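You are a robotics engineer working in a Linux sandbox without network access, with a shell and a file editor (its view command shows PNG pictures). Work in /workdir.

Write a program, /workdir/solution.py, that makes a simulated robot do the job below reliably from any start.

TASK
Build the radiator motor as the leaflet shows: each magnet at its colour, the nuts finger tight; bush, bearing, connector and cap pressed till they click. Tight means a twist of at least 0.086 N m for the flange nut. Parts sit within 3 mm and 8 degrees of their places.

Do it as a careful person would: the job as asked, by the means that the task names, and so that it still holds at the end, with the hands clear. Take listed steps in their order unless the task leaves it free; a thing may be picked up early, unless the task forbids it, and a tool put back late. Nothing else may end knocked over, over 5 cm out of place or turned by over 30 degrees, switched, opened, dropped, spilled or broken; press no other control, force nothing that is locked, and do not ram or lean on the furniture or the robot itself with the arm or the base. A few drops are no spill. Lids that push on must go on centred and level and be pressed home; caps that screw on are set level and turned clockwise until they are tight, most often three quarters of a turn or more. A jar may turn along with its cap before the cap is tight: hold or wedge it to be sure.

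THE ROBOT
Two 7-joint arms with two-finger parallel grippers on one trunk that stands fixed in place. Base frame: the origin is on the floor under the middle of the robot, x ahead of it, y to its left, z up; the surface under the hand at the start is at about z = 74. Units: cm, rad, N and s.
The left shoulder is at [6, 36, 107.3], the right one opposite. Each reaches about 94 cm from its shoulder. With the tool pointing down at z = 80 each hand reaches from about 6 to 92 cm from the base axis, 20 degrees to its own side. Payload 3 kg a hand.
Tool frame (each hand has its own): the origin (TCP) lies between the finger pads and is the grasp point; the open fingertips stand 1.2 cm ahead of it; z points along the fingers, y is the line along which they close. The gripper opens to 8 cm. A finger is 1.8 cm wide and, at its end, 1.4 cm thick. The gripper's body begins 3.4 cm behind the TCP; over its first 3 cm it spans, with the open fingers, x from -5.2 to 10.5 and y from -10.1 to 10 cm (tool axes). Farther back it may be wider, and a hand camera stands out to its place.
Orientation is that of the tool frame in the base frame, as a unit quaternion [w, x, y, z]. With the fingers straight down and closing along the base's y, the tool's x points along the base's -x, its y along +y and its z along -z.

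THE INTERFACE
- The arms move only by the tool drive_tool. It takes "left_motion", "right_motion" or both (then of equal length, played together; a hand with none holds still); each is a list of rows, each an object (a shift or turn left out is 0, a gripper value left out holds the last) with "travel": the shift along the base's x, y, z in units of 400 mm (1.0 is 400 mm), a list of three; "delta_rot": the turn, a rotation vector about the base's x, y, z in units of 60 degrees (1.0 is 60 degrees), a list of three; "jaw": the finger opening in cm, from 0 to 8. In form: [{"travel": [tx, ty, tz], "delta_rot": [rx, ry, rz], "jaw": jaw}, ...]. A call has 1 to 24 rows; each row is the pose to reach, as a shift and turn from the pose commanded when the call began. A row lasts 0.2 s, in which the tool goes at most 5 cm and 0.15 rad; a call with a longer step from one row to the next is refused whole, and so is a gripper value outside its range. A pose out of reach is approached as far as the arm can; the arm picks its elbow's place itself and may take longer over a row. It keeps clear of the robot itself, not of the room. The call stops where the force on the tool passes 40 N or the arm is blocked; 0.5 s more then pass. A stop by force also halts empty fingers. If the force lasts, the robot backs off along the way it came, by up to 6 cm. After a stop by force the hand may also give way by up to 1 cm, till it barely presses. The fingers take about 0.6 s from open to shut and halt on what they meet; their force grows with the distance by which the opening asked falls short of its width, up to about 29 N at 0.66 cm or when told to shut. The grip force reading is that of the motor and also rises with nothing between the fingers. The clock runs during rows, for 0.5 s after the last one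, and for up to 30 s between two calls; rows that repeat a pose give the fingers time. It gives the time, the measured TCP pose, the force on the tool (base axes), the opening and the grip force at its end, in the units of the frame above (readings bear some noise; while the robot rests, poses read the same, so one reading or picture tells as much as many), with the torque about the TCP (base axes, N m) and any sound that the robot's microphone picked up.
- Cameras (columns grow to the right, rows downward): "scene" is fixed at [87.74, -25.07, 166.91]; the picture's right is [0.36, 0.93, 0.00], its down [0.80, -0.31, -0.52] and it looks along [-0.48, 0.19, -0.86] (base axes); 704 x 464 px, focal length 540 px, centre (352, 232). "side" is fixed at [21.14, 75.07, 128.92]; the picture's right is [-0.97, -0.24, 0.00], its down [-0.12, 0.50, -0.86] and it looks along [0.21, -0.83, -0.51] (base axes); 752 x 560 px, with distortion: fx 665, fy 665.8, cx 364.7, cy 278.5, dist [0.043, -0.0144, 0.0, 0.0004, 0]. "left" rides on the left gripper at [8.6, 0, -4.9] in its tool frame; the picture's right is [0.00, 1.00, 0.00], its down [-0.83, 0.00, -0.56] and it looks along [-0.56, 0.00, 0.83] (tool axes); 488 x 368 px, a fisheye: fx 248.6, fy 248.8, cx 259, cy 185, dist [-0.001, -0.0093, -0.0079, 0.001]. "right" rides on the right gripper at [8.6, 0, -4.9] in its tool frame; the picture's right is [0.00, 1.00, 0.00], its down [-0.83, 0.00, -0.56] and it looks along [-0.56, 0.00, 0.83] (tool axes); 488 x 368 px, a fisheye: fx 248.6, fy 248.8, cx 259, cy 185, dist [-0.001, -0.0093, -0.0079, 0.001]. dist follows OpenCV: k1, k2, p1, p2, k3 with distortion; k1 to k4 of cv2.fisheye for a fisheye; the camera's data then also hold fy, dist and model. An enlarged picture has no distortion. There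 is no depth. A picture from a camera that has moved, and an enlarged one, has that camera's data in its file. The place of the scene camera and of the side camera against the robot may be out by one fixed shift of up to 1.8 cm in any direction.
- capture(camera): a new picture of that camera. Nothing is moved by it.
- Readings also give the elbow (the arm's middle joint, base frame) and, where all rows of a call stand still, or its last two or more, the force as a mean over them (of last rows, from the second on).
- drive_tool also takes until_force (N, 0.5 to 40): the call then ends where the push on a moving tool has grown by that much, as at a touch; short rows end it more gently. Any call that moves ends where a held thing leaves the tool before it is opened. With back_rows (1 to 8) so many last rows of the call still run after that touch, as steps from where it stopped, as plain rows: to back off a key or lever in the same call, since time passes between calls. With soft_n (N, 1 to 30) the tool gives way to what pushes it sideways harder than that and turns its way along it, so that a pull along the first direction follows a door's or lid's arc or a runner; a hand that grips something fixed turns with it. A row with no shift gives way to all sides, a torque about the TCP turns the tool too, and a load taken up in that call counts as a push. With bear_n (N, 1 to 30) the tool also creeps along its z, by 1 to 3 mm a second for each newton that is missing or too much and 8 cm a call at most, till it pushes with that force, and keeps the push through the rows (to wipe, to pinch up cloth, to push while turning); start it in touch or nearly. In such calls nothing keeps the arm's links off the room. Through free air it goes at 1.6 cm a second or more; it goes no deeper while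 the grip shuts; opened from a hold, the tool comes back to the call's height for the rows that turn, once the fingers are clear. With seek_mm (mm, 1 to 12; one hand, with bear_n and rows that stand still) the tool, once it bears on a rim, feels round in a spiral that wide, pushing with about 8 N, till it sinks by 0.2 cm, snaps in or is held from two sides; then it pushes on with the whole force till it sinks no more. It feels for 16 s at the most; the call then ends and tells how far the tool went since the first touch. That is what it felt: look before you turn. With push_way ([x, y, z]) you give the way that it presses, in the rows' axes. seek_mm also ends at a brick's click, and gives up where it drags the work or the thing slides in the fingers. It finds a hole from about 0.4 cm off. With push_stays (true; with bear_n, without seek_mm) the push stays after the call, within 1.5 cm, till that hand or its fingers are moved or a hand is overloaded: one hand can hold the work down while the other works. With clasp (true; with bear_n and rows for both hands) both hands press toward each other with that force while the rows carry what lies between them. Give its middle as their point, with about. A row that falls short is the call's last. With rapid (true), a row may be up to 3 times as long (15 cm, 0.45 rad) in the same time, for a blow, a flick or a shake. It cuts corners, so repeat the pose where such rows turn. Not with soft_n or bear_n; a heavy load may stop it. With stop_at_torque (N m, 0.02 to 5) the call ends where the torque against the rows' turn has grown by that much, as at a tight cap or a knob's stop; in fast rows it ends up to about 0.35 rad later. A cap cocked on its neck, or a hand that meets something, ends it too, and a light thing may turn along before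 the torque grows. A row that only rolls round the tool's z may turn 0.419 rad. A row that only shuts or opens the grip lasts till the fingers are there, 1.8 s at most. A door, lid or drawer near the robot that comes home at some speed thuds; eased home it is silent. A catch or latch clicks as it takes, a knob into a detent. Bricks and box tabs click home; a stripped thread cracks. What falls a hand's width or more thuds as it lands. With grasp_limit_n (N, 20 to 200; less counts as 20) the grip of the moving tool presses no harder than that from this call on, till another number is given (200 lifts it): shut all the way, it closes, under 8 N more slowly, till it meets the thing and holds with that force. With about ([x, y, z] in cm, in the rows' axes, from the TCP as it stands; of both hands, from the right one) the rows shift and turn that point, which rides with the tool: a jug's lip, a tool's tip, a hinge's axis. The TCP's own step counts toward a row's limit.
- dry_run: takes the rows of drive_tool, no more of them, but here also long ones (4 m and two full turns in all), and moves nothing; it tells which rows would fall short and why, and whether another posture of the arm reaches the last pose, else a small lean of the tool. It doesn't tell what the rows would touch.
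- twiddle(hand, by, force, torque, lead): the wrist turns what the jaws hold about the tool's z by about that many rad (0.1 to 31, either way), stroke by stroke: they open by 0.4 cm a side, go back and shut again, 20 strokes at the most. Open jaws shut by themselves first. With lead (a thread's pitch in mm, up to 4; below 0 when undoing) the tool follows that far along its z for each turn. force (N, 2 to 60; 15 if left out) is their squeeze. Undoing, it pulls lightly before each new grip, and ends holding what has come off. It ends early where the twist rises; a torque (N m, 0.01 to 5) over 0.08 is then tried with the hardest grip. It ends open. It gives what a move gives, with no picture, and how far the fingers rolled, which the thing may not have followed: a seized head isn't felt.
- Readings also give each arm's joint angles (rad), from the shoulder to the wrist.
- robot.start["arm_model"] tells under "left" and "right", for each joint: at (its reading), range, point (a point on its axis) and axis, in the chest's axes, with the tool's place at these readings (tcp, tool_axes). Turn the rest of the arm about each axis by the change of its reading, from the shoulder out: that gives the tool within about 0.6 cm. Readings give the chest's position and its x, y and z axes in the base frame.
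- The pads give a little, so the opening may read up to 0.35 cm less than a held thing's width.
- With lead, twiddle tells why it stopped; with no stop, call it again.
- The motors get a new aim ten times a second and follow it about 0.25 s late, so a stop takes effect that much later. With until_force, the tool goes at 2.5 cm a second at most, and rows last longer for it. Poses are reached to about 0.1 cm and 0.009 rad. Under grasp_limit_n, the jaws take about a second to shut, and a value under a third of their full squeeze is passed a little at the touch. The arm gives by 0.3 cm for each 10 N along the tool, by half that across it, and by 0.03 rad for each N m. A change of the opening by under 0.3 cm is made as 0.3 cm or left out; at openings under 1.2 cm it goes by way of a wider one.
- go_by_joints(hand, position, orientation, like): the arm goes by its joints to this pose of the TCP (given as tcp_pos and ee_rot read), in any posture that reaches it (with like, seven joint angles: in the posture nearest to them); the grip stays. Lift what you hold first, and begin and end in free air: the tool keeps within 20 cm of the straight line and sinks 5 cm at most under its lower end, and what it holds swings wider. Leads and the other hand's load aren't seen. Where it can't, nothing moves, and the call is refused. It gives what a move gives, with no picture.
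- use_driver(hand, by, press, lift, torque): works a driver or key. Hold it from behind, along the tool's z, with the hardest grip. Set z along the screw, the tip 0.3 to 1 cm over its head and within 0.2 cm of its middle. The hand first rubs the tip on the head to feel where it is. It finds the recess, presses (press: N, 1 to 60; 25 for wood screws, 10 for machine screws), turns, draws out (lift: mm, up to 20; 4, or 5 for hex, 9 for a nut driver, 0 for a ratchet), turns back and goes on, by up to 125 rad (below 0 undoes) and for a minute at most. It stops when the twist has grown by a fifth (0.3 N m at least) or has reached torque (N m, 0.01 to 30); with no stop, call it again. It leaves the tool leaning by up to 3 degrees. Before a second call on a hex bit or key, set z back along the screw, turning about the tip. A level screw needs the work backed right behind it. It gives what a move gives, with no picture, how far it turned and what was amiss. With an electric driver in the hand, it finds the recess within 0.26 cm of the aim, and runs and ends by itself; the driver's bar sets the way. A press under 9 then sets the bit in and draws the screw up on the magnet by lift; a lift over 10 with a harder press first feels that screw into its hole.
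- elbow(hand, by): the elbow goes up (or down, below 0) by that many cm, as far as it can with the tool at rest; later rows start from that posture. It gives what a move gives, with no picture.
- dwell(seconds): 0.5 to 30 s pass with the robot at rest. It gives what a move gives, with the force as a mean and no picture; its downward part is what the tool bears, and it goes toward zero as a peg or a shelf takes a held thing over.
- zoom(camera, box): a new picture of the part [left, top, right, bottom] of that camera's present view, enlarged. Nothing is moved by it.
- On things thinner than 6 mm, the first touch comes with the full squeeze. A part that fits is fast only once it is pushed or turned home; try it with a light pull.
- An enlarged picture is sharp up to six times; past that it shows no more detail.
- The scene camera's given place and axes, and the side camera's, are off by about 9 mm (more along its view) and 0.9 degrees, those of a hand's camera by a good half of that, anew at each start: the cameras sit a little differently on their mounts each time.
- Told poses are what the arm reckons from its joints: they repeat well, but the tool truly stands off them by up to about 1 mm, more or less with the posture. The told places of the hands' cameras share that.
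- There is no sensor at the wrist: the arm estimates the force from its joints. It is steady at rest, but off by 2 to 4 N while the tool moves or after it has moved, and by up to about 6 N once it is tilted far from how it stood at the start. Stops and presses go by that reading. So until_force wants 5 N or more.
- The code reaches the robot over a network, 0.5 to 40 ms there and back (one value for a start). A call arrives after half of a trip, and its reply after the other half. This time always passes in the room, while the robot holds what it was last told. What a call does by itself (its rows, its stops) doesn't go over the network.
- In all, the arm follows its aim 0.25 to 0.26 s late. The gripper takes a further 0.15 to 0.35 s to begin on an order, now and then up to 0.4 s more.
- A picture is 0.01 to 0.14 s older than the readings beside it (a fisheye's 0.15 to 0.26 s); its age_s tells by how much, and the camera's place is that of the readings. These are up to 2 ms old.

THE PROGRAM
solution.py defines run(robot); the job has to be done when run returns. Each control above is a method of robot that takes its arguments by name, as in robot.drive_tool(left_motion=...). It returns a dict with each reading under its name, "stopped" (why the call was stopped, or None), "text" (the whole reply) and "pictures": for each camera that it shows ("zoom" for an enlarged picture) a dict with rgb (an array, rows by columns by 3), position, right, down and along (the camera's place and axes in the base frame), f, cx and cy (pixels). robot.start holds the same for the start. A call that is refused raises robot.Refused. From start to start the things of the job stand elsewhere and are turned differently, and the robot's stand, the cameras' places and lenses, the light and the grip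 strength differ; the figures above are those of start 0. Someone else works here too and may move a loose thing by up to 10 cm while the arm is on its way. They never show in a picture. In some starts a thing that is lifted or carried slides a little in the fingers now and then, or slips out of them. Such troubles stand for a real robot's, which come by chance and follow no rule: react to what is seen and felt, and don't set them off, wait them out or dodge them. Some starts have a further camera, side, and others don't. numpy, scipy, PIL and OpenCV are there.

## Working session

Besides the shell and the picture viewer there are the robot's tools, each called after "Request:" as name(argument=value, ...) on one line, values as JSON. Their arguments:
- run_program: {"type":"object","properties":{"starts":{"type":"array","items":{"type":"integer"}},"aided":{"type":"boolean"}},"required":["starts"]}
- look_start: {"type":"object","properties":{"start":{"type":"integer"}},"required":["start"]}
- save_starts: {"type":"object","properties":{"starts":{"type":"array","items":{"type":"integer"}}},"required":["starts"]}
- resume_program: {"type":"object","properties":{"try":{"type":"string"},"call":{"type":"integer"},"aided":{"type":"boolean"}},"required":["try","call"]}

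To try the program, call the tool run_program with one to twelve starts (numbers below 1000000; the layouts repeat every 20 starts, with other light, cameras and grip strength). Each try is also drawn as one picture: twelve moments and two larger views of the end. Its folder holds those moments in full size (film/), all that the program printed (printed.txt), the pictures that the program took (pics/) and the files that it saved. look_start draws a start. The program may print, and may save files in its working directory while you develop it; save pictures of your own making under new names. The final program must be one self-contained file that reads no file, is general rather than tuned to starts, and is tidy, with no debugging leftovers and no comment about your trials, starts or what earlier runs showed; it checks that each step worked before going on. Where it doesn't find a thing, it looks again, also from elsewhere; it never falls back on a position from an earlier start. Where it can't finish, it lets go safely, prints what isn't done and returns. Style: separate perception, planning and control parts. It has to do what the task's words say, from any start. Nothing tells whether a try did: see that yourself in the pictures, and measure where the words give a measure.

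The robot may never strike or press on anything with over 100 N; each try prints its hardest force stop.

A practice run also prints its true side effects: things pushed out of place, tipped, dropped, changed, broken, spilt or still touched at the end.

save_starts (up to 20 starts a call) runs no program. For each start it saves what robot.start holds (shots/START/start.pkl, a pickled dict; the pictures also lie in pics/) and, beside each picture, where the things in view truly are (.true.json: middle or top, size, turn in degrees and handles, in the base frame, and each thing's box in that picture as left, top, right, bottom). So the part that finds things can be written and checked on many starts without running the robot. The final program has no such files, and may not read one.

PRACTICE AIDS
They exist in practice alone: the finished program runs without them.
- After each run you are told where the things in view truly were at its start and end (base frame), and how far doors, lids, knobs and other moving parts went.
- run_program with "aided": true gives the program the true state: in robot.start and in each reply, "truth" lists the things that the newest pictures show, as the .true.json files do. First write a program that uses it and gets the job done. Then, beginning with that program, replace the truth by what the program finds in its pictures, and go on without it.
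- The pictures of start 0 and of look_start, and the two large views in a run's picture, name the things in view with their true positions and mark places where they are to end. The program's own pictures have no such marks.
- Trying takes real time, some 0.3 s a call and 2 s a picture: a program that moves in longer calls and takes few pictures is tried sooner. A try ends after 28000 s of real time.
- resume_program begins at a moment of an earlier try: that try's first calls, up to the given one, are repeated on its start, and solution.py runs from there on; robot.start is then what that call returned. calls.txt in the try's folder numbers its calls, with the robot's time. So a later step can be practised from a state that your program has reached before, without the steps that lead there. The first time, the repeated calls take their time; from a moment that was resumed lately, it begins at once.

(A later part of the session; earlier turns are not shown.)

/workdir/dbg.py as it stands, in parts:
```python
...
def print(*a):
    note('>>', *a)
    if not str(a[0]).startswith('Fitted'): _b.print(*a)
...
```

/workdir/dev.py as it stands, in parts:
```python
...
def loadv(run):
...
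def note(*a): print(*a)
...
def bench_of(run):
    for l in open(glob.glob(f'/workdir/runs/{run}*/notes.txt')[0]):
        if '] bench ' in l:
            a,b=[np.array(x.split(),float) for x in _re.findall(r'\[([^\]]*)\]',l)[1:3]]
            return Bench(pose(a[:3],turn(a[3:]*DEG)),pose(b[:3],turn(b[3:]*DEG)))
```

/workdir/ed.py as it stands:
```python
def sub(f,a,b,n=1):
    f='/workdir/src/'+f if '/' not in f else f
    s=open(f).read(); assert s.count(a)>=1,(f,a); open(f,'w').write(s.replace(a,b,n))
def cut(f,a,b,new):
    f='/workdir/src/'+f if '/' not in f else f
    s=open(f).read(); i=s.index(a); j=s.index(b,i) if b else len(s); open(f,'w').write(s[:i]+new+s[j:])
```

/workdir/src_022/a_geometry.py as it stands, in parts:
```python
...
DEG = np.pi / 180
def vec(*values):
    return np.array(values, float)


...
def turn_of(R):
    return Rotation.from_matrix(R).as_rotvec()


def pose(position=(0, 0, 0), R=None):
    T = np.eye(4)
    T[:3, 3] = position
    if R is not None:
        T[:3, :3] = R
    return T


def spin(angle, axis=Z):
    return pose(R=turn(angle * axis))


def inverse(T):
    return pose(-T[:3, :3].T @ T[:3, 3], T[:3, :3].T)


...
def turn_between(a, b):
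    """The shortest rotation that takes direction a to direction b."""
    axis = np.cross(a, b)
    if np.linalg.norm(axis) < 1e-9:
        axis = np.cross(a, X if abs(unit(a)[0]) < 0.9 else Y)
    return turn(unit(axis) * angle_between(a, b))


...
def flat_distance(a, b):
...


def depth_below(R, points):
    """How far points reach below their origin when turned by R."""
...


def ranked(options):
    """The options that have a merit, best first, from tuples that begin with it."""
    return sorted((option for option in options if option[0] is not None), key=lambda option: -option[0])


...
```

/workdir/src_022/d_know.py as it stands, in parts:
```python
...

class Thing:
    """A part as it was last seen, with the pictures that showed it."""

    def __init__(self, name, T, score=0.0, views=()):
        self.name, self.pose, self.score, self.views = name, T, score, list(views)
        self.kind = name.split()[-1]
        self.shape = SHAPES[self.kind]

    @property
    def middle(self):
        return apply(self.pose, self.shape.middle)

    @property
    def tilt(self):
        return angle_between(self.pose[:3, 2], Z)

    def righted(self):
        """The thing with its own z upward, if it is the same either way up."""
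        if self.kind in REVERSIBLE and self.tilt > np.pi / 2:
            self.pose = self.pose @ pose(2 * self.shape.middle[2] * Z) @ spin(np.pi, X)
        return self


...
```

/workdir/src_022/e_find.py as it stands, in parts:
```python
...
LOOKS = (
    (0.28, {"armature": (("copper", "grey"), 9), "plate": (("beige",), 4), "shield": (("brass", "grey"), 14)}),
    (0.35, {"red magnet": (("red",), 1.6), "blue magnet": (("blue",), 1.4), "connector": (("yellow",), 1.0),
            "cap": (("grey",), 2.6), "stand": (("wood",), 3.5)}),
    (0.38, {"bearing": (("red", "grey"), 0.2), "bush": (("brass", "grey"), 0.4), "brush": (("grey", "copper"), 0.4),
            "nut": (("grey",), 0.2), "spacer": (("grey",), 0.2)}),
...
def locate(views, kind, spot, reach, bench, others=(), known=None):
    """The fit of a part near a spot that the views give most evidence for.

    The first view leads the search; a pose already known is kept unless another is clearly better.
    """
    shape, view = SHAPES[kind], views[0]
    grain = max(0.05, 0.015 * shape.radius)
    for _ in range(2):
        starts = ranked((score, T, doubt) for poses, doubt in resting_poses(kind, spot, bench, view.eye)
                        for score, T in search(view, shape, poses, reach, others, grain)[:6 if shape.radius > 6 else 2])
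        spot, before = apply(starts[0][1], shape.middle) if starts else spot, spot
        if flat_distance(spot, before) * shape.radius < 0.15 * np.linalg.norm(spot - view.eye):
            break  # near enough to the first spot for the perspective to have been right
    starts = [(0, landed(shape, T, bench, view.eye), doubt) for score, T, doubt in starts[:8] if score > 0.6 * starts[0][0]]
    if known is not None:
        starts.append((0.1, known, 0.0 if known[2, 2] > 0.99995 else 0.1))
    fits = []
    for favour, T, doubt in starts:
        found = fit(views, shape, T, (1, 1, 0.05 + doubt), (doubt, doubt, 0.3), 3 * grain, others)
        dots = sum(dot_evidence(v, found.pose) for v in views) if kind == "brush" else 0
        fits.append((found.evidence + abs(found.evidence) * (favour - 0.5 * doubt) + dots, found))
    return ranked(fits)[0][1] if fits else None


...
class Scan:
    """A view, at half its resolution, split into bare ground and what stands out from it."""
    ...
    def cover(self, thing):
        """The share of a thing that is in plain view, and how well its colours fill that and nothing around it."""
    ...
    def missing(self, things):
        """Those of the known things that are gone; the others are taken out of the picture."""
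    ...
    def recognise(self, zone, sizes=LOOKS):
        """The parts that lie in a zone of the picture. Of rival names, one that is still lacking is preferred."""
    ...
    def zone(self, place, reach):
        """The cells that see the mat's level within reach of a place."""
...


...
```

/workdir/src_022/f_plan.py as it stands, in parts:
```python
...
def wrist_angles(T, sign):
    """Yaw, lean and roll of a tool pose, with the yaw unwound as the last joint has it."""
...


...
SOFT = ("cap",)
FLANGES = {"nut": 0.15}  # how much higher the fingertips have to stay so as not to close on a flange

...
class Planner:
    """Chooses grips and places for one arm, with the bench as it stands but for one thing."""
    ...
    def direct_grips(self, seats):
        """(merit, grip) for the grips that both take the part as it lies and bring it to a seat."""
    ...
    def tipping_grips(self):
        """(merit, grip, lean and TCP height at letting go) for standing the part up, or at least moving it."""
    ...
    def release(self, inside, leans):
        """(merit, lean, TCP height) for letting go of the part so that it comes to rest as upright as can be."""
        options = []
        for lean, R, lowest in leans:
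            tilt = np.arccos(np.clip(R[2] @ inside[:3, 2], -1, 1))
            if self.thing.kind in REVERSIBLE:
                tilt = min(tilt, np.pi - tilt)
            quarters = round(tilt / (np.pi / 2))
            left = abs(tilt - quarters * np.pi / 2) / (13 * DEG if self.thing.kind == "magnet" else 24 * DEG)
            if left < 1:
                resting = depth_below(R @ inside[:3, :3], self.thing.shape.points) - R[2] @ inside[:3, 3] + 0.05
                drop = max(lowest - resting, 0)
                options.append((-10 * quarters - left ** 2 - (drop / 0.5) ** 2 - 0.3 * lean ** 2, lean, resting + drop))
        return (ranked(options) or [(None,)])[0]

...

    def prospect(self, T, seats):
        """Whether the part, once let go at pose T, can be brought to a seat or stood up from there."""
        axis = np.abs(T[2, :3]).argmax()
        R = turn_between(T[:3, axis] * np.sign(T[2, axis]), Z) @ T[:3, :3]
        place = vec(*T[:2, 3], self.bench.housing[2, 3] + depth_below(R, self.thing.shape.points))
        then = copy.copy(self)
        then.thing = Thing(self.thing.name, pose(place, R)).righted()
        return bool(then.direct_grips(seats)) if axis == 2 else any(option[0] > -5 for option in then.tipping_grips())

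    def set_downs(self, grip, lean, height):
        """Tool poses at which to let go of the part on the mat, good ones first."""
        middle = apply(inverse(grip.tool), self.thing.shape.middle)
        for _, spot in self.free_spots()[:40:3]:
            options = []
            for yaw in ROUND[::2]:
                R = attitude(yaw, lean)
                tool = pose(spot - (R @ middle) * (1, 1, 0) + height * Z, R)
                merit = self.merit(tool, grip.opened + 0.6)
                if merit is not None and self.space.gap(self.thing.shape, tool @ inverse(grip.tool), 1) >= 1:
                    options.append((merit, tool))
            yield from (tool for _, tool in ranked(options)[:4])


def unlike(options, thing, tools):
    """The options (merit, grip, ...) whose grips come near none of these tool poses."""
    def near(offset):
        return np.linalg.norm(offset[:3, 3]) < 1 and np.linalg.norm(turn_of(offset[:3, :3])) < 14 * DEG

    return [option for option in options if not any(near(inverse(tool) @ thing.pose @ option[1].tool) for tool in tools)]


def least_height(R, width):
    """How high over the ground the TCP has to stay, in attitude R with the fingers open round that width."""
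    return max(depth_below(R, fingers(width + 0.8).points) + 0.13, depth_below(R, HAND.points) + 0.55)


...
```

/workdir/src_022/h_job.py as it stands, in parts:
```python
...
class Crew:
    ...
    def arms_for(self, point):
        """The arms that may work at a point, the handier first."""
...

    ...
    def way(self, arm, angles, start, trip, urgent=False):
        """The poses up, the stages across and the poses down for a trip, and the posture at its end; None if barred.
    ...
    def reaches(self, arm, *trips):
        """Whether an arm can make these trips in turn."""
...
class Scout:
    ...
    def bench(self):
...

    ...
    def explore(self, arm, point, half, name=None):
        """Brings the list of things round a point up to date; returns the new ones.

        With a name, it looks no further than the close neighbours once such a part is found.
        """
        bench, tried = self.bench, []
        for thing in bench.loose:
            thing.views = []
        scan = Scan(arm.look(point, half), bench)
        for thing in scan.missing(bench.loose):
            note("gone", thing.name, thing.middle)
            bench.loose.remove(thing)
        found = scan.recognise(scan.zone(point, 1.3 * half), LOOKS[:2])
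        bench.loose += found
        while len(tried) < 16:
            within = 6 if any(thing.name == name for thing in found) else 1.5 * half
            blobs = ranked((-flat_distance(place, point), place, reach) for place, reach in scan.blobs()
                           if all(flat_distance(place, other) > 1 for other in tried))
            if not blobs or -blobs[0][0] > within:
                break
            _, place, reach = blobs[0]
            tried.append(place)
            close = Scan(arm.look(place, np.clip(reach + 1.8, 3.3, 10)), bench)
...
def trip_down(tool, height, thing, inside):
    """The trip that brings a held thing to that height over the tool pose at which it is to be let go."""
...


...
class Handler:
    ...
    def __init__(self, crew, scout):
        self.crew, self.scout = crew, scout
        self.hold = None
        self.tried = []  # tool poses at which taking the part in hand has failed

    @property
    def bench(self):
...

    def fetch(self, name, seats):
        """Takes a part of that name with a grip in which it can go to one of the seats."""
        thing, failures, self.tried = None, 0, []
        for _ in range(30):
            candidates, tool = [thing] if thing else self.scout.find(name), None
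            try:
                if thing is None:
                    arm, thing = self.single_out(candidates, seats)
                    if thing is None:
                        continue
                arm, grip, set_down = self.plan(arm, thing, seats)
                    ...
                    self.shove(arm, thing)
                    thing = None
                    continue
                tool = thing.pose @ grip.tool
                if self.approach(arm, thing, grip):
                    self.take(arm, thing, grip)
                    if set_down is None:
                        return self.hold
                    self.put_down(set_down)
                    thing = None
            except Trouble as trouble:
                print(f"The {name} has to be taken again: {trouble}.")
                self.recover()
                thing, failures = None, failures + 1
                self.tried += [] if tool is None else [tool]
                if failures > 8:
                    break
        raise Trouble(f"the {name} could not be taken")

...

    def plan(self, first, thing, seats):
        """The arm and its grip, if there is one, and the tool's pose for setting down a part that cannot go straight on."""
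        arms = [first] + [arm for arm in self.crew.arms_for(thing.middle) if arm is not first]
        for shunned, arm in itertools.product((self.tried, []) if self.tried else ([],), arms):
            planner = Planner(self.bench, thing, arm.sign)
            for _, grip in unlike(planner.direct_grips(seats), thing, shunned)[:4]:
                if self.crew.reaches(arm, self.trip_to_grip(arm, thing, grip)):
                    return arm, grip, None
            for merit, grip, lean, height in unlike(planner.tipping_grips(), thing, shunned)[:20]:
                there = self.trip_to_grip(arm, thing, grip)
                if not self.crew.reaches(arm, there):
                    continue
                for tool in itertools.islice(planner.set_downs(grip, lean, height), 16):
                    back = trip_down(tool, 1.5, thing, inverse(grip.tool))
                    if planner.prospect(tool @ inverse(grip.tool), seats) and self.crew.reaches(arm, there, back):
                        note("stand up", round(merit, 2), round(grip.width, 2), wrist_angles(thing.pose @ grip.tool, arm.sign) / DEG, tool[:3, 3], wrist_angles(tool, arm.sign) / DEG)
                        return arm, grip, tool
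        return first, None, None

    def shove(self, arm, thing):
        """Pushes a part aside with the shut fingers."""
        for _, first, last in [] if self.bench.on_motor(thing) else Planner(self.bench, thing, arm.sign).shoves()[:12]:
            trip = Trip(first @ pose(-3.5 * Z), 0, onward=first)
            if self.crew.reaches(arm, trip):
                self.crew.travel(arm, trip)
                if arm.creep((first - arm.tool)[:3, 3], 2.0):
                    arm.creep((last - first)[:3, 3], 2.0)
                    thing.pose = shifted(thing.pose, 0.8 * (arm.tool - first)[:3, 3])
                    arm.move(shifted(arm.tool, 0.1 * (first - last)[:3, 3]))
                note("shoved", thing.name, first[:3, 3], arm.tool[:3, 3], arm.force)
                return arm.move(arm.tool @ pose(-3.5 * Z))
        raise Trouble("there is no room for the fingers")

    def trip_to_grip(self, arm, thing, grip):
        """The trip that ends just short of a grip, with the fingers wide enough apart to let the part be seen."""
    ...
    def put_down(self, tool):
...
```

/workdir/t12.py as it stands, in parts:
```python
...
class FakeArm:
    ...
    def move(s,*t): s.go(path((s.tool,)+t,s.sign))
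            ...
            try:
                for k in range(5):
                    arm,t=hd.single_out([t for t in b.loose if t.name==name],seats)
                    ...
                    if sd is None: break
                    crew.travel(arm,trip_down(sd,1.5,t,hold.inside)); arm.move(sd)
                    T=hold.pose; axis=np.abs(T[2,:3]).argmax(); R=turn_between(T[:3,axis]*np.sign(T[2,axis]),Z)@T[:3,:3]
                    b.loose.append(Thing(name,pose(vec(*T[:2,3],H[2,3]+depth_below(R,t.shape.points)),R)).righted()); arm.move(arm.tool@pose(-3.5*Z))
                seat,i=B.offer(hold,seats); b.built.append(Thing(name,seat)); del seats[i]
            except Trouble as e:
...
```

```bash
cd /workdir && python3 - <<'E'
from ed import *
# --- release tolerance
sub('f_plan.py','''FLANGES = {"nut": 0.15}''','''# The tilt (degrees) from which a part that is let go safely falls onto its base; 24 for all else.
TOPPLE = {"magnet": 13, "nut": 40, "bush": 40, "spacer": 40, "bearing": 40, "cap": 40}
FLANGES = {"nut": 0.15}''')
sub('f_plan.py','''            left = abs(tilt - quarters * np.pi / 2) / (13 * DEG if self.thing.kind == "magnet" else 24 * DEG)
''','''            safe = TOPPLE.get(self.thing.kind, 24)
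            left = abs(tilt / DEG - 90 * quarters) / (min(safe, 24) if quarters else safe)
''')
# --- prospects
cut('f_plan.py','    def prospect(self, T, seats):','    def set_downs(','''    def prospects(self, T, seats):
        """The part at rest after being let go at pose T, and good grips that then seat it or stand it up."""
        axis = np.abs(T[2, :3]).argmax()
        R = turn_between(T[:3, axis] * np.sign(T[2, axis]), Z) @ T[:3, :3]
        place = vec(*T[:2, 3], self.bench.housing[2, 3] + depth_below(R, self.thing.shape.points))
        then = copy.copy(self)
        then.thing = Thing(self.thing.name, pose(place, R)).righted()
        options = then.direct_grips(seats) if axis == 2 else [option for option in then.tipping_grips() if option[0] > -2.5]
        return then.thing, [option[1] for option in options]

''')
cut('f_plan.py','def unlike(','def least_height(','''def alike(tool, others, distance, angle):
    """Whether a tool pose comes that near to one of the others."""
    offsets = [inverse(other) @ tool for other in others]
    return any(np.linalg.norm(T[:3, 3]) < distance and np.linalg.norm(turn_of(T[:3, :3])) < angle for T in offsets)


def unlike(options, thing, tools):
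    """The options (merit, grip, ...) whose grips come near none of these tool poses."""
    return [option for option in options if not alike(thing.pose @ option[1].tool, tools, 1, 14 * DEG)]


''')
cut('h_job.py','    def plan(self, first, thing, seats):','    def shove(','''    def plan(self, first, thing, seats):
        """The arm and its grip, if there is one, and the tool's pose for setting down a part that cannot go straight on."""
        arms = [first] + [arm for arm in self.crew.arms_for(thing.middle) if arm is not first]
        for shunned, arm in itertools.product((self.tried, []) if self.tried else ([],), arms):
            planner = Planner(self.bench, thing, arm.sign)
            for _, grip in unlike(planner.direct_grips(seats), thing, shunned)[:4]:
                if self.crew.reaches(arm, self.trip_to_grip(arm, thing, grip)):
                    return arm, grip, None
            moves = itertools.islice(self.moves(arm, planner, shunned), 100)
            for grip, tool in preferred(moves, lambda move: self.promising(arm, planner, *move, seats)):
                if self.crew.reaches(arm, self.trip_to_grip(arm, thing, grip), trip_down(tool, 1.5, thing, inverse(grip.tool))):
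                    note("stand up", round(grip.width, 2), wrist_angles(thing.pose @ grip.tool, arm.sign) / DEG, tool[:3, 3], wrist_angles(tool, arm.sign) / DEG)
                    return arm, grip, tool
        return first, None, None

    def moves(self, arm, planner, shunned):
        """Grips within the arm's reach, each with tool poses for letting go that have not been used before."""
        for _, grip, lean, height in unlike(planner.tipping_grips(), planner.thing, shunned)[:20]:
            if self.crew.reaches(arm, self.trip_to_grip(arm, planner.thing, grip)):
                tools = (tool for tool in planner.set_downs(grip, lean, height) if not alike(tool, self.placed, 3, 20 * DEG))
                yield from ((grip, tool) for tool in itertools.islice(tools, 24))

    def promising(self, arm, planner, grip, tool, seats):
        """Whether the arm can go on with a part that it lets go of at that tool pose."""
        thing, grips = planner.prospects(tool @ inverse(grip.tool), seats)
        return any(self.crew.way(arm, arm.angles, arm.tool, self.trip_to_grip(arm, thing, grip)) for grip in grips[:8:2])

''')
sub('h_job.py','''        self.tried = []  # tool poses at which taking the part in hand has failed
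''','''        self.tried = []  # tool poses at which taking the part in hand has failed
        self.placed = []  # tool poses at which it has been set down
''')
sub('h_job.py','thing, failures, self.tried = None, 0, []','thing, failures, self.tried, self.placed = None, 0, [], []')
sub('h_job.py','''                    self.put_down(set_down)
''','''                    self.put_down(set_down)
                    self.placed.append(set_down)
''')
sub('a_geometry.py','def ranked(','''def preferred(options, wanted):
    """The options in their order, those that are wanted first."""
    others = []
    for option in options:
        if wanted(option):
            yield option
        else:
            others.append(option)
    yield from others


def ranked(''')
# --- twins
sub('d_know.py','''            self.pose = self.pose @ pose(2 * self.shape.middle[2] * Z) @ spin(np.pi, X)
''','''            self.pose = overturned(self.shape, self.pose)
''')
sub('d_know.py','''class Thing:''','''def overturned(shape, T):
    """The pose in which a shape takes the same room as at T, but the other way up."""
    return T @ pose(2 * shape.middle[2] * Z) @ spin(np.pi, X)


class Thing:''')
sub('e_find.py','''    if known is not None:
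        starts.append(''','''    if kind in ("brush", "connector"):
        starts += [(0, overturned(shape, T), doubt) for _, T, doubt in starts[:2]]
    if known is not None:
        starts.append(''')
# --- puzzles
sub('h_job.py','''        for thing in scan.missing(bench.loose):
            note("gone", thing.name, thing.middle)
            bench.loose.remove(thing)
''','''        for thing in scan.missing(bench.loose):
            note("gone", thing.name, thing.middle)
            bench.loose.remove(thing)
            bench.puzzles.append(thing.middle)
        bench.puzzles = [place for place in bench.puzzles if flat_distance(place, point) > 3]
''')
sub('/workdir/t12.py','''                seat,i=B.offer''','''                if k>1 or sd is not None: print('  MANY',name,k)
                seat,i=B.offer''')
sub('/workdir/t12.py','''                for k in range(5):''','''                hd.placed=[]
                for k in range(5):''')
sub('/workdir/t12.py','''arm.move(sd)
''','''arm.move(sd); hd.placed.append(sd)
''')
E
grep -n "def ranked" -A4 src/a_geometry.py; cat > t24.py <<'E'
from dev import *
for run,idx in (('022_start101',(219,221,223,225)),('022_start87',(179,180,182,183,186,187)),('022_start100',(190,191,192,194,195,155))):
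    V=loadv(run); b=bench_of(run)
    for i in idx:
        v=V[i]; sc=Scan(v,b); th=sc.recognise(sc.zone(v.point,12),LOOKS[1:2])
        print(run,i,[(t.name,round(t.score,2),t.middle.round(1).tolist(),t.pose[:3,2].round(1).tolist()) for t in th])
        if i==155: print(Scan(v,b).cover(Thing('connector',T0)))
        if i==192: T0=th[0].pose
E
export OMP_NUM_THREADS=1; python3 t24.py; sh t12.sh | grep -v "^no way\|\.\.\."
```

```text
115:def ranked(options):
116-    """The options that have a merit, best first, from tuples that begin with it."""
117-    return sorted((option for option in options if option[0] is not None), key=lambda option: -option[0])
118-
119-
022_start101 219 [('connector', np.float64(0.79), [24.8, -10.5, 74.8], [-0.7, -0.7, 0.0])]
022_start101 221 [('connector', np.float64(0.82), [24.8, -10.5, 74.8], [-0.7, -0.7, 0.0])]
022_start101 223 [('connector', np.float64(0.76), [26.9, -12.7, 74.8], [-0.7, -0.7, 0.0])]
022_start101 225 [('connector', np.float64(0.88), [26.9, -12.7, 74.8], [0.7, 0.7, 0.0])]
022_start87 179 [('connector', np.float64(0.81), [26.5, -9.8, 74.8], [-0.9, 0.5, 0.0])]
022_start87 180 [('connector', np.float64(0.52), [26.4, -10.2, 74.9], [0.9, -0.5, 0.1])]
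022_start87 182 [('connector', np.float64(0.88), [35.1, -10.2, 76.2], [-0.0, 0.0, -1.0])]
022_start87 183 [('connector', np.float64(0.85), [35.1, -10.3, 76.3], [-0.0, 0.0, -1.0])]
022_start87 186 [('connector', np.float64(0.85), [35.1, -9.9, 75.7], [0.0, -1.0, -0.0])]
022_start87 187 [('connector', np.float64(0.56), [34.7, -9.9, 75.8], [0.0, -1.0, 0.0])]
022_start100 190 []
022_start100 191 [('connector', np.float64(0.83), [33.1, -13.2, 74.9], [-0.0, -1.0, 0.0])]
022_start100 192 [('connector', np.float64(0.56), [33.2, -13.2, 75.4], [0.0, 1.0, 0.1])]
022_start100 194 [('connector', np.float64(0.79), [40.3, -13.9, 75.7], [-1.0, -0.0, -0.0])]
022_start100 195 [('connector', np.float64(0.89), [40.3, -13.9, 75.7], [-1.0, -0.0, 0.0])]
022_start100 155 []
(np.float64(0.9968944099378882), np.float64(0.16230366492146597))
== 20 [51.98 -2.  ]
  MANY red magnet 2
  MANY connector 2
swings [2, 3] [0.55, 0.63] 35
== 21 [47.1  -2.04]
swings [0, 3] [0.44, 0.67] 21
== 22 [52.17 -1.94]
  MANY blue magnet 2
swings [2, 5] [0.62, 0.75] 25
== 23 [47.22  2.98]
  MANY connector 2
swings [4, 7] [0.65, 0.72] 32
== 24 [47.    3.12]
  MANY blue magnet 2
swings [3, 4] [0.53, 1.11] 16
== 25 [52.14 -1.95]
  MANY brush 2
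  MANY connector 2
swings [3, 4] [0.76, 0.65] 33
== 26 [ 52.04 -11.99]
  MANY connector 2
swings [0, 1] [0.53, 0.7] 20
== 27 [47.1   8.01]
swings [2, 2] [0.63, 0.64] 9
== 28 [47.06  3.11]
  MANY connector 2
swings [2, 5] [0.64, 0.72] 21
== 29 [52.14 -2.07]
swings [0, 5] [0.58, 0.84] 21
```

```bash
cd /workdir && ls && wc -l src/*.py && cat mk.sh && cat dbg.py
```

```text
T007.pkl
base.py
cache
cal0.pkl
cal1.pkl
dbg.py
dev.py
e1.py
e2.py
e3.py
ed.py
m.txt
mk.sh
mont.py
mosaic.py
pics
rp.py
runs
shots
solution.py
src
src_017
src_018
src_019
src_020
src_021
src_022
start0
t1.py
t10.py
t11.py
t12.py
t12.sh
t13.py
t14.py
t15.py
t16.py
t17.py
t18.py
t19.py
t2.py
t20.py
t21.py
t22.py
t23.py
t24.py
t3.py
t3.sh
t4.py
t5.py
t6.py
t7.py
t8.py
t9.py
truth.py
vv.py
x.py
   284 src/a_geometry.py
   139 src/b_shapes.py
   234 src/c_fit.py
    93 src/d_know.py
   390 src/e_find.py
   573 src/f_plan.py
   169 src/g_arm.py
   694 src/h_job.py
  2576 total
cat src/*.py dbg.py $1 > solution.py; python3 -c "import solution"


# ---- development hooks ----
import pickle as _pk, time as _tm
np.set_printoptions(suppress=True, linewidth=220, precision=2)
_VIEWS = []
_look, _call = Arm.look, Link.call
def _look2(self, point, half):
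    v = _look(self, point, half)
    import sys
    v.number = len(_VIEWS)
    _VIEWS.append(dict(v._picture, rgb=cv2.imencode('.png',v._picture['rgb'])[1], truth=Link.last.get('truth'), hand=self.side, tag=sys._getframe(1).f_code.co_name, opening=self.opening, mount=self.mount, bias=self.bias.copy(), point=np.array(point), call=Link.count))
    with open('views.pks', 'ab') as f: _pk.dump(_VIEWS[-1], f)
    _VIEWS[-1] = None
    return v
Link.count = 0; Link.last = {}
def _call2(self, control, **a):
    r = _call(self, control, **a); Link.count += 1; Link.last = r
    with open('replies.txt', 'a') as f:
        f.write(f"#{Link.count} {control} { {k: (v if 'motion' not in k else (len(v), np.round(np.array(v[-1]['travel'])*40,2).tolist(), v[-1].get('jaw'))) for k, v in a.items()} }\n{r['text']}\n")
    return r
_vinit = View.__init__
def _vinit2(self, picture, *a, **k): _vinit(self, picture, *a, **k); self._picture = picture
View.__init__ = _vinit2
Arm.look, Link.call = _look2, _call2
def show(T): return np.r_[T[:3,3],turn_of(T[:3,:3])/DEG].round(2)
import builtins as _b
def note(*a):
    with open('notes.txt', 'a') as f: _b.print(f'[{Link.count} v{len(_VIEWS)-1}]', *a, file=f)
def print(*a):
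    note('>>', *a)
    if not str(a[0]).startswith('Fitted'): _b.print(*a)
def extra(r): return [l for l in r['text'].split('\n') if not l.startswith(('left_','right_','chest','t:')) and 'joints allow' not in l]
def note_rivals(r): pass
_run = run
def run(robot):
    t0 = _tm.process_time()
    try: _run(robot)
    finally:
        import resource
        note('cpu', round(_tm.process_time() - t0), 't', Link.last.get('t'), 'MB', resource.getrusage(resource.RUSAGE_SELF).ru_maxrss // 1024)
def note_drift(arm, foreseen, onward):
    d = np.linalg.norm(arm.linkage.frames(foreseen)[1][3] - arm.linkage.frames(arm.angles)[1][3])
    if onward is None and d > 1.5: note('drift', arm.side, round(d, 1), arm.angles, foreseen)
def note_leap(lift, arm, target):
    if lift: note('leap', lift, arm.side, target[:3,3].round(), (wrist_angles(target, arm.sign) / DEG).round())
```

```bash
cd /workdir && cat src/a_geometry.py src/b_shapes.py
```

```text
"""Builds the radiator motor of the leaflet with two arms and their hand cameras.

Units are cm, rad, N and s; poses are 4x4 matrices. The file has five parts:
geometry, shapes, perception, planning and control.
"""
import collections
import copy
import functools
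import itertools
import re

import cv2
import numpy as np
from scipy import ndimage
from scipy.optimize import least_squares
from scipy.spatial.transform import Rotation

# =============================================================================
# Geometry
# =============================================================================

X, Y, Z = np.eye(3)
DEG = np.pi / 180


def vec(*values):
    return np.array(values, float)


def unit(v):
    return np.asarray(v, float) / (np.linalg.norm(v, axis=-1, keepdims=True) + 1e-12)


def turn(rotvec):
    return cv2.Rodrigues(np.asarray(rotvec, float))[0]


def turn_of(R):
    return Rotation.from_matrix(R).as_rotvec()


def pose(position=(0, 0, 0), R=None):
    T = np.eye(4)
    T[:3, 3] = position
    if R is not None:
        T[:3, :3] = R
    return T


def spin(angle, axis=Z):
    return pose(R=turn(angle * axis))


def inverse(T):
    return pose(-T[:3, :3].T @ T[:3, 3], T[:3, :3].T)


def apply(T, points):
    return np.asarray(points, float) @ T[:3, :3].T + T[:3, 3]


def shifted(T, shift):
    return pose(T[:3, 3] + shift, T[:3, :3])


def nudged(T, x):
    """T shifted by x[:3] and turned about its own origin by x[3:], in the outer axes."""
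    return pose(T[:3, 3] + x[:3], turn(x[3:6]) @ T[:3, :3])


def angle_between(a, b):
    return float(np.arccos(np.clip(unit(a) @ unit(b), -1, 1)))


def turn_between(a, b):
    """The shortest rotation that takes direction a to direction b."""
    axis = np.cross(a, b)
    if np.linalg.norm(axis) < 1e-9:
        axis = np.cross(a, X if abs(unit(a)[0]) < 0.9 else Y)
    return turn(unit(axis) * angle_between(a, b))


def heading(v):
    return float(np.arctan2(v[1], v[0]))


def bearing(angle):
    return vec(np.cos(angle), np.sin(angle), 0)


def wrap(angle, period=2 * np.pi):
    return (angle + period / 2) % period - period / 2


def flat_distance(a, b):
    return float(np.hypot(a[0] - b[0], a[1] - b[1]))


def depth_below(R, points):
    """How far points reach below their origin when turned by R."""
    return -(points @ R[2]).min()


def preferred(options, wanted):
    """The options in their order, those that are wanted first."""
    others = []
    for option in options:
        if wanted(option):
            yield option
        else:
            others.append(option)
    yield from others


def ranked(options):
    """The options that have a merit, best first, from tuples that begin with it."""
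    return sorted((option for option in options if option[0] is not None), key=lambda option: -option[0])


class Solid:
    """A convex body between planes, optionally cut down to an annulus about a vertical axis."""

    def __init__(self, normals, offsets, centre=None, radii=None):
        self.normals, self.offsets = np.array(normals, float), np.array(offsets, float)
        self.centre, self.radii = centre, radii
        self.curves, self.walls, self.drawn = [], [], True

    def hides(self, points, eye, slack=0.012):
        """Which of the points have this body between them and the eye."""
        rays = eye - points
        room = self.offsets - slack - points @ self.normals.T
        rate = rays @ self.normals.T
        rate = np.where(np.abs(rate) < 1e-9, 1e-9, rate)
        cross = room / rate
        enter = np.maximum(np.where(rate < 0, cross, 0).max(1), 0)
        leave = np.minimum(np.where(rate > 0, cross, 1).min(1), 1)
        hit = enter < leave
        if self.radii is None or not hit.any():
            return hit
        start, step = points[:, :2] - self.centre, rays[:, :2]
        nearest = -(start * step).sum(1) / ((step * step).sum(1) + 1e-12)

        def radius(t):
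            return np.linalg.norm(start + step * t[:, None], axis=1)

        least = radius(np.minimum(np.maximum(nearest, enter), leave))
        most = np.maximum(radius(enter), radius(leave))
        return hit & (least < self.radii[1] - slack) & (most > self.radii[0] + slack)

    def distance(self, points):
        """How far each point is outside at least; negative inside."""
        gap = (points @ self.normals.T - self.offsets).max(1)
        if self.radii is None:
            return gap
        r = np.linalg.norm(points[:, :2] - self.centre, axis=1)
        return np.maximum(gap, np.maximum(r - self.radii[1], self.radii[0] - r))


def segment(a, b):
    a, b = np.array(a, float), np.array(b, float)
    return np.linalg.norm(b - a), lambda s: a + s[:, None] * (b - a)


def arc(radius, z, centre=(0, 0), span=(0, 2 * np.pi)):
    def curve(s):
        a = span[0] + s * (span[1] - span[0])
        return np.stack([centre[0] + radius * np.cos(a), centre[1] + radius * np.sin(a), 0 * a + z], 1)

    return radius * (span[1] - span[0]), curve


def ring(inner, outer, low, high, centre=(0, 0), span=None):
    """A tube along z (a rod if inner is 0), or the sector of it within span."""
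    normals, offsets = [Z, -Z], [high, -low]
    centre = np.array(centre, float)
    if span:
        normals += [bearing(span[0] - np.pi / 2), bearing(span[1] + np.pi / 2)]
        offsets += [n[:2] @ centre for n in normals[2:]]
    solid = Solid(normals, offsets, centre, (inner if inner else -9.0, outer))
    reach = span or (0, 2 * np.pi)
    solid.curves = [arc(r, z, centre, reach) for r in (inner, outer) if r for z in (low, high)]
    solid.walls = [(outer, low, high, reach)]
    for a in span or ():
        corners = [vec(*centre, z) + r * bearing(a)
                   for r, z in ((inner, low), (outer, low), (outer, high), (inner, high))]
        solid.curves += [segment(corners[i - 1], corners[i]) for i in range(4)]
    return solid


def prism(outline, low, high):
    """An upright body over a convex outline given counter-clockwise."""
    corners = [vec(x, y, 0) for x, y in outline]
    sides = list(zip(corners, corners[1:] + corners[:1]))
    normals = [unit(np.cross(b - a, Z)) for a, b in sides]
    solid = Solid(normals + [Z, -Z], [n @ a for n, (a, _) in zip(normals, sides)] + [high, -low])
    for a, b in sides:
        solid.curves += [segment(a + low * Z, b + low * Z), segment(a + high * Z, b + high * Z),
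                         segment(a + low * Z, a + high * Z)]
    return solid


def block(xs, ys, zs, angle=0.0):
    outline = [(xs[0], ys[0], 0), (xs[1], ys[0], 0), (xs[1], ys[1], 0), (xs[0], ys[1], 0)]
    return prism(apply(spin(angle), outline)[:, :2], *zs)


def plain(solid):
    """The same body, as one whose edges are not looked for in pictures."""
    solid.walls, solid.drawn = [], False
    return solid


class Body:
    """A union of solids."""

    def __init__(self, solids):
        self.solids = solids

    def hides(self, points, eye):
        return np.any([solid.hides(points, eye) for solid in self.solids], axis=0)

    def distance(self, points):
        return np.min([solid.distance(points) for solid in self.solids], axis=0)


class Shape(Body):
    """Solids and painted lines, with the edges sampled for fitting to pictures."""

    def __init__(self, solids, lines=(), spacing=0.1):
        super().__init__(solids)
        self.spacing = spacing
        points, tangents, drawn = [], [], []
        for owner, curves in [(s, s.curves) for s in solids] + [(None, lines)]:
            for length, curve in curves:
                count = max(1, int(length / spacing + 0.37))
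                s = (np.arange(count) + 0.5) / count
                p = curve(s)
                free = np.ones(count, bool)
                for other in solids:
                    if owner is not None and other is not owner:
                        free &= other.distance(p) > 0.004
                points.append(p[free])
                tangents.append(unit(curve(s + 1e-3) - curve(s - 1e-3))[free])
                drawn += [owner is None or owner.drawn] * free.sum()
        self.points = np.concatenate(points)
        self.lines = self.points[drawn], np.concatenate(tangents)[drawn]
        self.middle = (self.points.min(0) + self.points.max(0)) / 2
        self.radius = float(np.linalg.norm(self.points - self.middle, axis=1).max())

    def edges(self, eye):
        """All edge points and their directions, with the outlines of round walls seen from the eye."""
        points, tangents = [self.lines[0]], [self.lines[1]]
        for solid in self.solids:
            for radius, low, high, span in solid.walls:
                away = eye[:2] - solid.centre
                count = int((high - low) / self.spacing + 0.37)
                if np.linalg.norm(away) <= radius or not count:
                    continue
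                for side in (-1, 1):
                    a = heading(away) + side * np.arccos(radius / np.linalg.norm(away))
                    if (a - span[0]) % (2 * np.pi) <= span[1] - span[0]:
                        z = low + (high - low) * (np.arange(count) + 0.5) / count
                        points.append(vec(*solid.centre, 0) + radius * bearing(a) + z[:, None] * Z)
                        tangents.append(np.tile(Z, (count, 1)))
        return np.concatenate(points), np.concatenate(tangents)


class Group:
    """Shapes at fixed poses that are fitted or avoided as one."""

    def __init__(self, members):
        self.members = list(members)
        self.points = np.concatenate([apply(T, shape.points) for shape, T in self.members])
        self.middle = (self.points.min(0) + self.points.max(0)) / 2
        self.radius = float(np.linalg.norm(self.points - self.middle, axis=1).max())

    def hides(self, points, eye):
        return np.any([shape.hides(apply(inverse(T), points), apply(inverse(T), eye))
                       for shape, T in self.members], axis=0)

    def edges(self, eye):
        edges = [(shape.edges(apply(inverse(T), eye)), T) for shape, T in self.members]
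        return (np.concatenate([apply(T, points) for (points, _), T in edges]),
                np.concatenate([tangents @ T[:3, :3].T for (_, tangents), T in edges]))


# =============================================================================
# Shapes: the parts, with z up and the origin under their middle as they are built in
# =============================================================================

STUD_ANGLES = [a * DEG for a in (140, -50, -140, 50)]
STUD_RADIUS = 5.97
STUDS = [STUD_RADIUS * bearing(a) for a in STUD_ANGLES]
QUARTERS = [k * np.pi / 2 for k in range(4)]
FLOOR, LEDGE, RIM, STUD_TOP = 0.36, 1.13, 4.39, 7.14
MAGNET_CENTRE, BRUSH_CENTRE, SOCKET = 4.45, 2.55, -6.255
TIP = 1.23


def bevelled(inner, outer, height, inner_bevel, outer_bevel):
    bevel = max(inner_bevel, outer_bevel)
    return [ring(inner, outer, 0, height - bevel),
            ring(inner and inner + inner_bevel, outer - outer_bevel, height - bevel, height)]


def outline(half_x, half_y, z, centre=0.0):
    corners = [(centre + i * half_x, j * half_y, z) for i, j in ((-1, -1), (1, -1), (1, 1), (-1, 1))]
    return [segment(corners[k - 1], corners[k]) for k in range(4)]


def housing_shape():
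    solids = [ring(4.83, 5.09, 0.28, RIM), ring(1.11, 1.375, FLOOR, 0.8), ring(4.17, 4.84, FLOOR, LEDGE),
              plain(ring(0, 4.85, 0, FLOOR))]
    for a, stud in zip(STUD_ANGLES, STUDS):
        solids += [ring(0, 0.294, RIM, STUD_TOP - 0.04, stud[:2]),
                   ring(0, 0.79, RIM - 0.33, RIM - 0.01, stud[:2], (a - np.pi / 2, a + np.pi / 2)),
                   plain(block((5, STUD_RADIUS + 0.01), (-0.79, 0.79), (RIM - 0.33, RIM - 0.01), a))]
    for a in QUARTERS:
        solids.append(plain(block((4.2, 4.8), (-0.45, 0.45), (LEDGE, 3.9), a + np.pi / 4)))
    for side in (1, -1):
        solids += [ring(0, 0.88, 0.2, 0.27, (0, side * 6.2)), ring(0, 0.27, 0.27, 0.85, (0, side * 6.2)),
                   plain(block((5, 6.2), (-0.88, 0.88), (0, 0.27), side * np.pi / 2))]
    marks = [segment(4.83 * bearing(a + d) + (RIM + 0.01) * Z, 5.09 * bearing(a + d) + (RIM + 0.01) * Z)
             for a in QUARTERS for d in (-0.246, 0.246)]
    return Shape(solids, marks, 0.14)


def plate_shape():
    solids = [ring(4.7, 5.04, 0, 1.59), ring(1.78, 4.71, 0, 0.29), block((-7.24, -5.27), (-1.29, 1.29), (0, 1.19))]
    for a, stud in zip(STUD_ANGLES, STUDS):
        solids += [ring(0.335, 0.735, 0, 1.59, stud[:2]), plain(block((4.9, 5.4), (-0.35, 0.35), (0, 1.59), a))]
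    for a in QUARTERS:
        solids += [block((1.84, 3.82), (0.59, 0.72), (0.29, 0.8), a),
                   block((1.84, 3.82), (-0.72, -0.59), (0.29, 0.8), a),
                   block((3.7, 3.82), (-0.59, 0.59), (0.29, 0.8), a)]
    return Shape(solids, outline(0.835, 1.14, 1.19, SOCKET), 0.14)


def shield_shape():
    solids = [ring(0.875, 5.05, 0.17, 0.25), ring(0.875, 1.61, 0.25, 1.57), plain(ring(0.9, 5.0, 0, 0.2))]
    for a, stud in zip(STUD_ANGLES, STUDS):
        solids += [ring(0.335, 0.82, 0.17, 0.25, stud[:2]), plain(block((4.9, 5.5), (-0.55, 0.55), (0, 0.25), a))]
    return Shape(solids, spacing=0.14)


def armature_shape():
    return Shape([ring(0, 3.97, 1.45, 3.43), plain(ring(0, 2.0, 3.43, 3.95)), plain(ring(0, 0.5, 0, 1.45)),
                  ring(0, 1.365, 4.0, 5.38), ring(0, 1.3, 5.38, 5.43),
                  ring(0, 0.497, 5.43, 6.91), ring(0, 0.42, 6.91, 7.0)], spacing=0.1)


def connector_shape():
    return Shape([block((-0.69, 0.69), (-0.985, 0.985), (0, 2.6))],
                 outline(0.69, 0.985, 2.0) + outline(0.495, 0.75, 2.6), 0.07)


def nut_shape():
    corners = [(0.7 * bearing(k * np.pi / 3))[:2] for k in range(6)]
    return Shape([prism(corners, 0.11, 0.89), ring(0, 0.78, 0, 0.11)], [arc(0.33, 0.89), arc(0.33, 0)], 0.05)


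SHAPES = {
    "housing": housing_shape(),
    "plate": plate_shape(),
    "shield": shield_shape(),
    "armature": armature_shape(),
    "nut": nut_shape(),
    "magnet": Shape([ring(4.2, 4.71, 0, 2.88, (-MAGNET_CENTRE, 0), (-0.62, 0.62))]),
    "brush": Shape([block((-1.01, 1.01), (-0.44, 0.44), (0, 1.04)), ring(0, 0.195, 1.04, 1.1)], spacing=0.05),
    "connector": connector_shape(),
    "bush": Shape(bevelled(0.51, 0.995, 1.0, 0.13, 0.07), spacing=0.06),
    "spacer": Shape(bevelled(0.52, 0.85, 0.6, 0.06, 0.04), spacing=0.05),
    "bearing": Shape(bevelled(0.51, 1.295, 0.8, 0.05, 0.06), [arc(0.72, 0.8), arc(1.06, 0.8)], 0.08),
    "cap": Shape(bevelled(0, 2.0, 1.0, 0, 0.11), [arc(1.62, 0)], 0.08),
    "stand": Shape([ring(0.65, 2.4, 0, 1.1)]),
}
REVERSIBLE = ("bush", "spacer", "bearing", "magnet")


def fingers(opening):
    """The two fingers in the tool frame."""
    return finger_shape(round(opening, 1))


@functools.lru_cache(None)
def finger_shape(opening):
    steps = (((0, 1.4), (-0.55, TIP)), ((0.3, 2.0), (-1.3, -0.55)), ((0.7, 2.65), (-3.4, -1.3)))
    return Shape([block((-0.9, 0.9), sorted(side * (opening / 2 + y) for y in ys), zs)
                  for side in (1, -1) for ys, zs in steps], spacing=0.3)


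HAND = Shape([block((-1.95, 1.95), (-10.3, 10.3), (-6, -3.4)), block((-2.6, 2.6), (-10.5, 10.5), (-13, -6.01)),
              block((-5.4, -2.61), (-1.9, 1.9), (-8.1, -4.3)), block((2.61, 7.5), (-0.7, 0.7), (-10, -6.6)),
              block((7.7, 10.6), (-1.5, 1.5), (-8, -5.6)), block((9.2, 10.0), (-1.5, 1.5), (-5.59, -4.8)),
              ring(0, 5, -24, -13.01)], spacing=0.8)
PALM = Shape(HAND.solids[:1], spacing=0.8)
# The left (1) and right (-1) wrist, from their centres: x towards the tool's axis, z against the tool's z.
WRIST = {sign: Shape([block((-6, 13.5), (-6, 6), (-5.5, 8.5)),
                      block((-6, 5.5), sorted((sign * -6.01, sign * -13)), (-5.5, 8.5))], spacing=1.2)
         for sign in (1, -1)}

# The work place, in the housing's frame; the leaflet and its stand, from the middle of its foot.
MAT_X, MAT_Y, MAT_HEIGHT = (-17.0, 12.0), (-35.5, 35.5), 0.9
LABEL_X, LABEL_HALF = (-16.1, -14.55), 6.5
TABLE_HEIGHT, TABLE_FRONT, TABLE_RIGHT = 74.0, -23.5, -60.0
MAT = Shape([block(MAT_X, MAT_Y, (-MAT_HEIGHT - 1, 0))], spacing=0.4)
TABLE = Shape([block((TABLE_FRONT, 50), (TABLE_RIGHT, 80), (-9, -MAT_HEIGHT))], spacing=3)
CLOTH = Shape([prism([(6, 52), (9.5, 46), (15, 43.5), (30, 45), (32, 72), (9, 72), (6, 60)], -1, 9)], spacing=1.5)
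WALL = Shape([block((-90, 50), (-110, -62), (-1, 100))], spacing=20)
LEAFLET_WIDTH, LEAFLET_LENGTH, LEAFLET_SLOPE = 42.0, 29.7, 60 * DEG


def leaflet_shape():
    top = LEAFLET_LENGTH * bearing(LEAFLET_SLOPE)[[0, 2, 1]]
    solid = Solid([turn(-LEAFLET_SLOPE * Y) @ Z, X, Y, -Y, Z, -Z],
                  [0, 18, LEAFLET_WIDTH / 2, LEAFLET_WIDTH / 2, top[2], 0.5])
    side = LEAFLET_WIDTH / 2 * Y
    solid.curves = [segment(-side, side), segment(side, side + top), segment(-side, top - side),
                    segment(top - side, top + side)]
    return Shape([solid], spacing=0.5)


LEAFLET = leaflet_shape()
```

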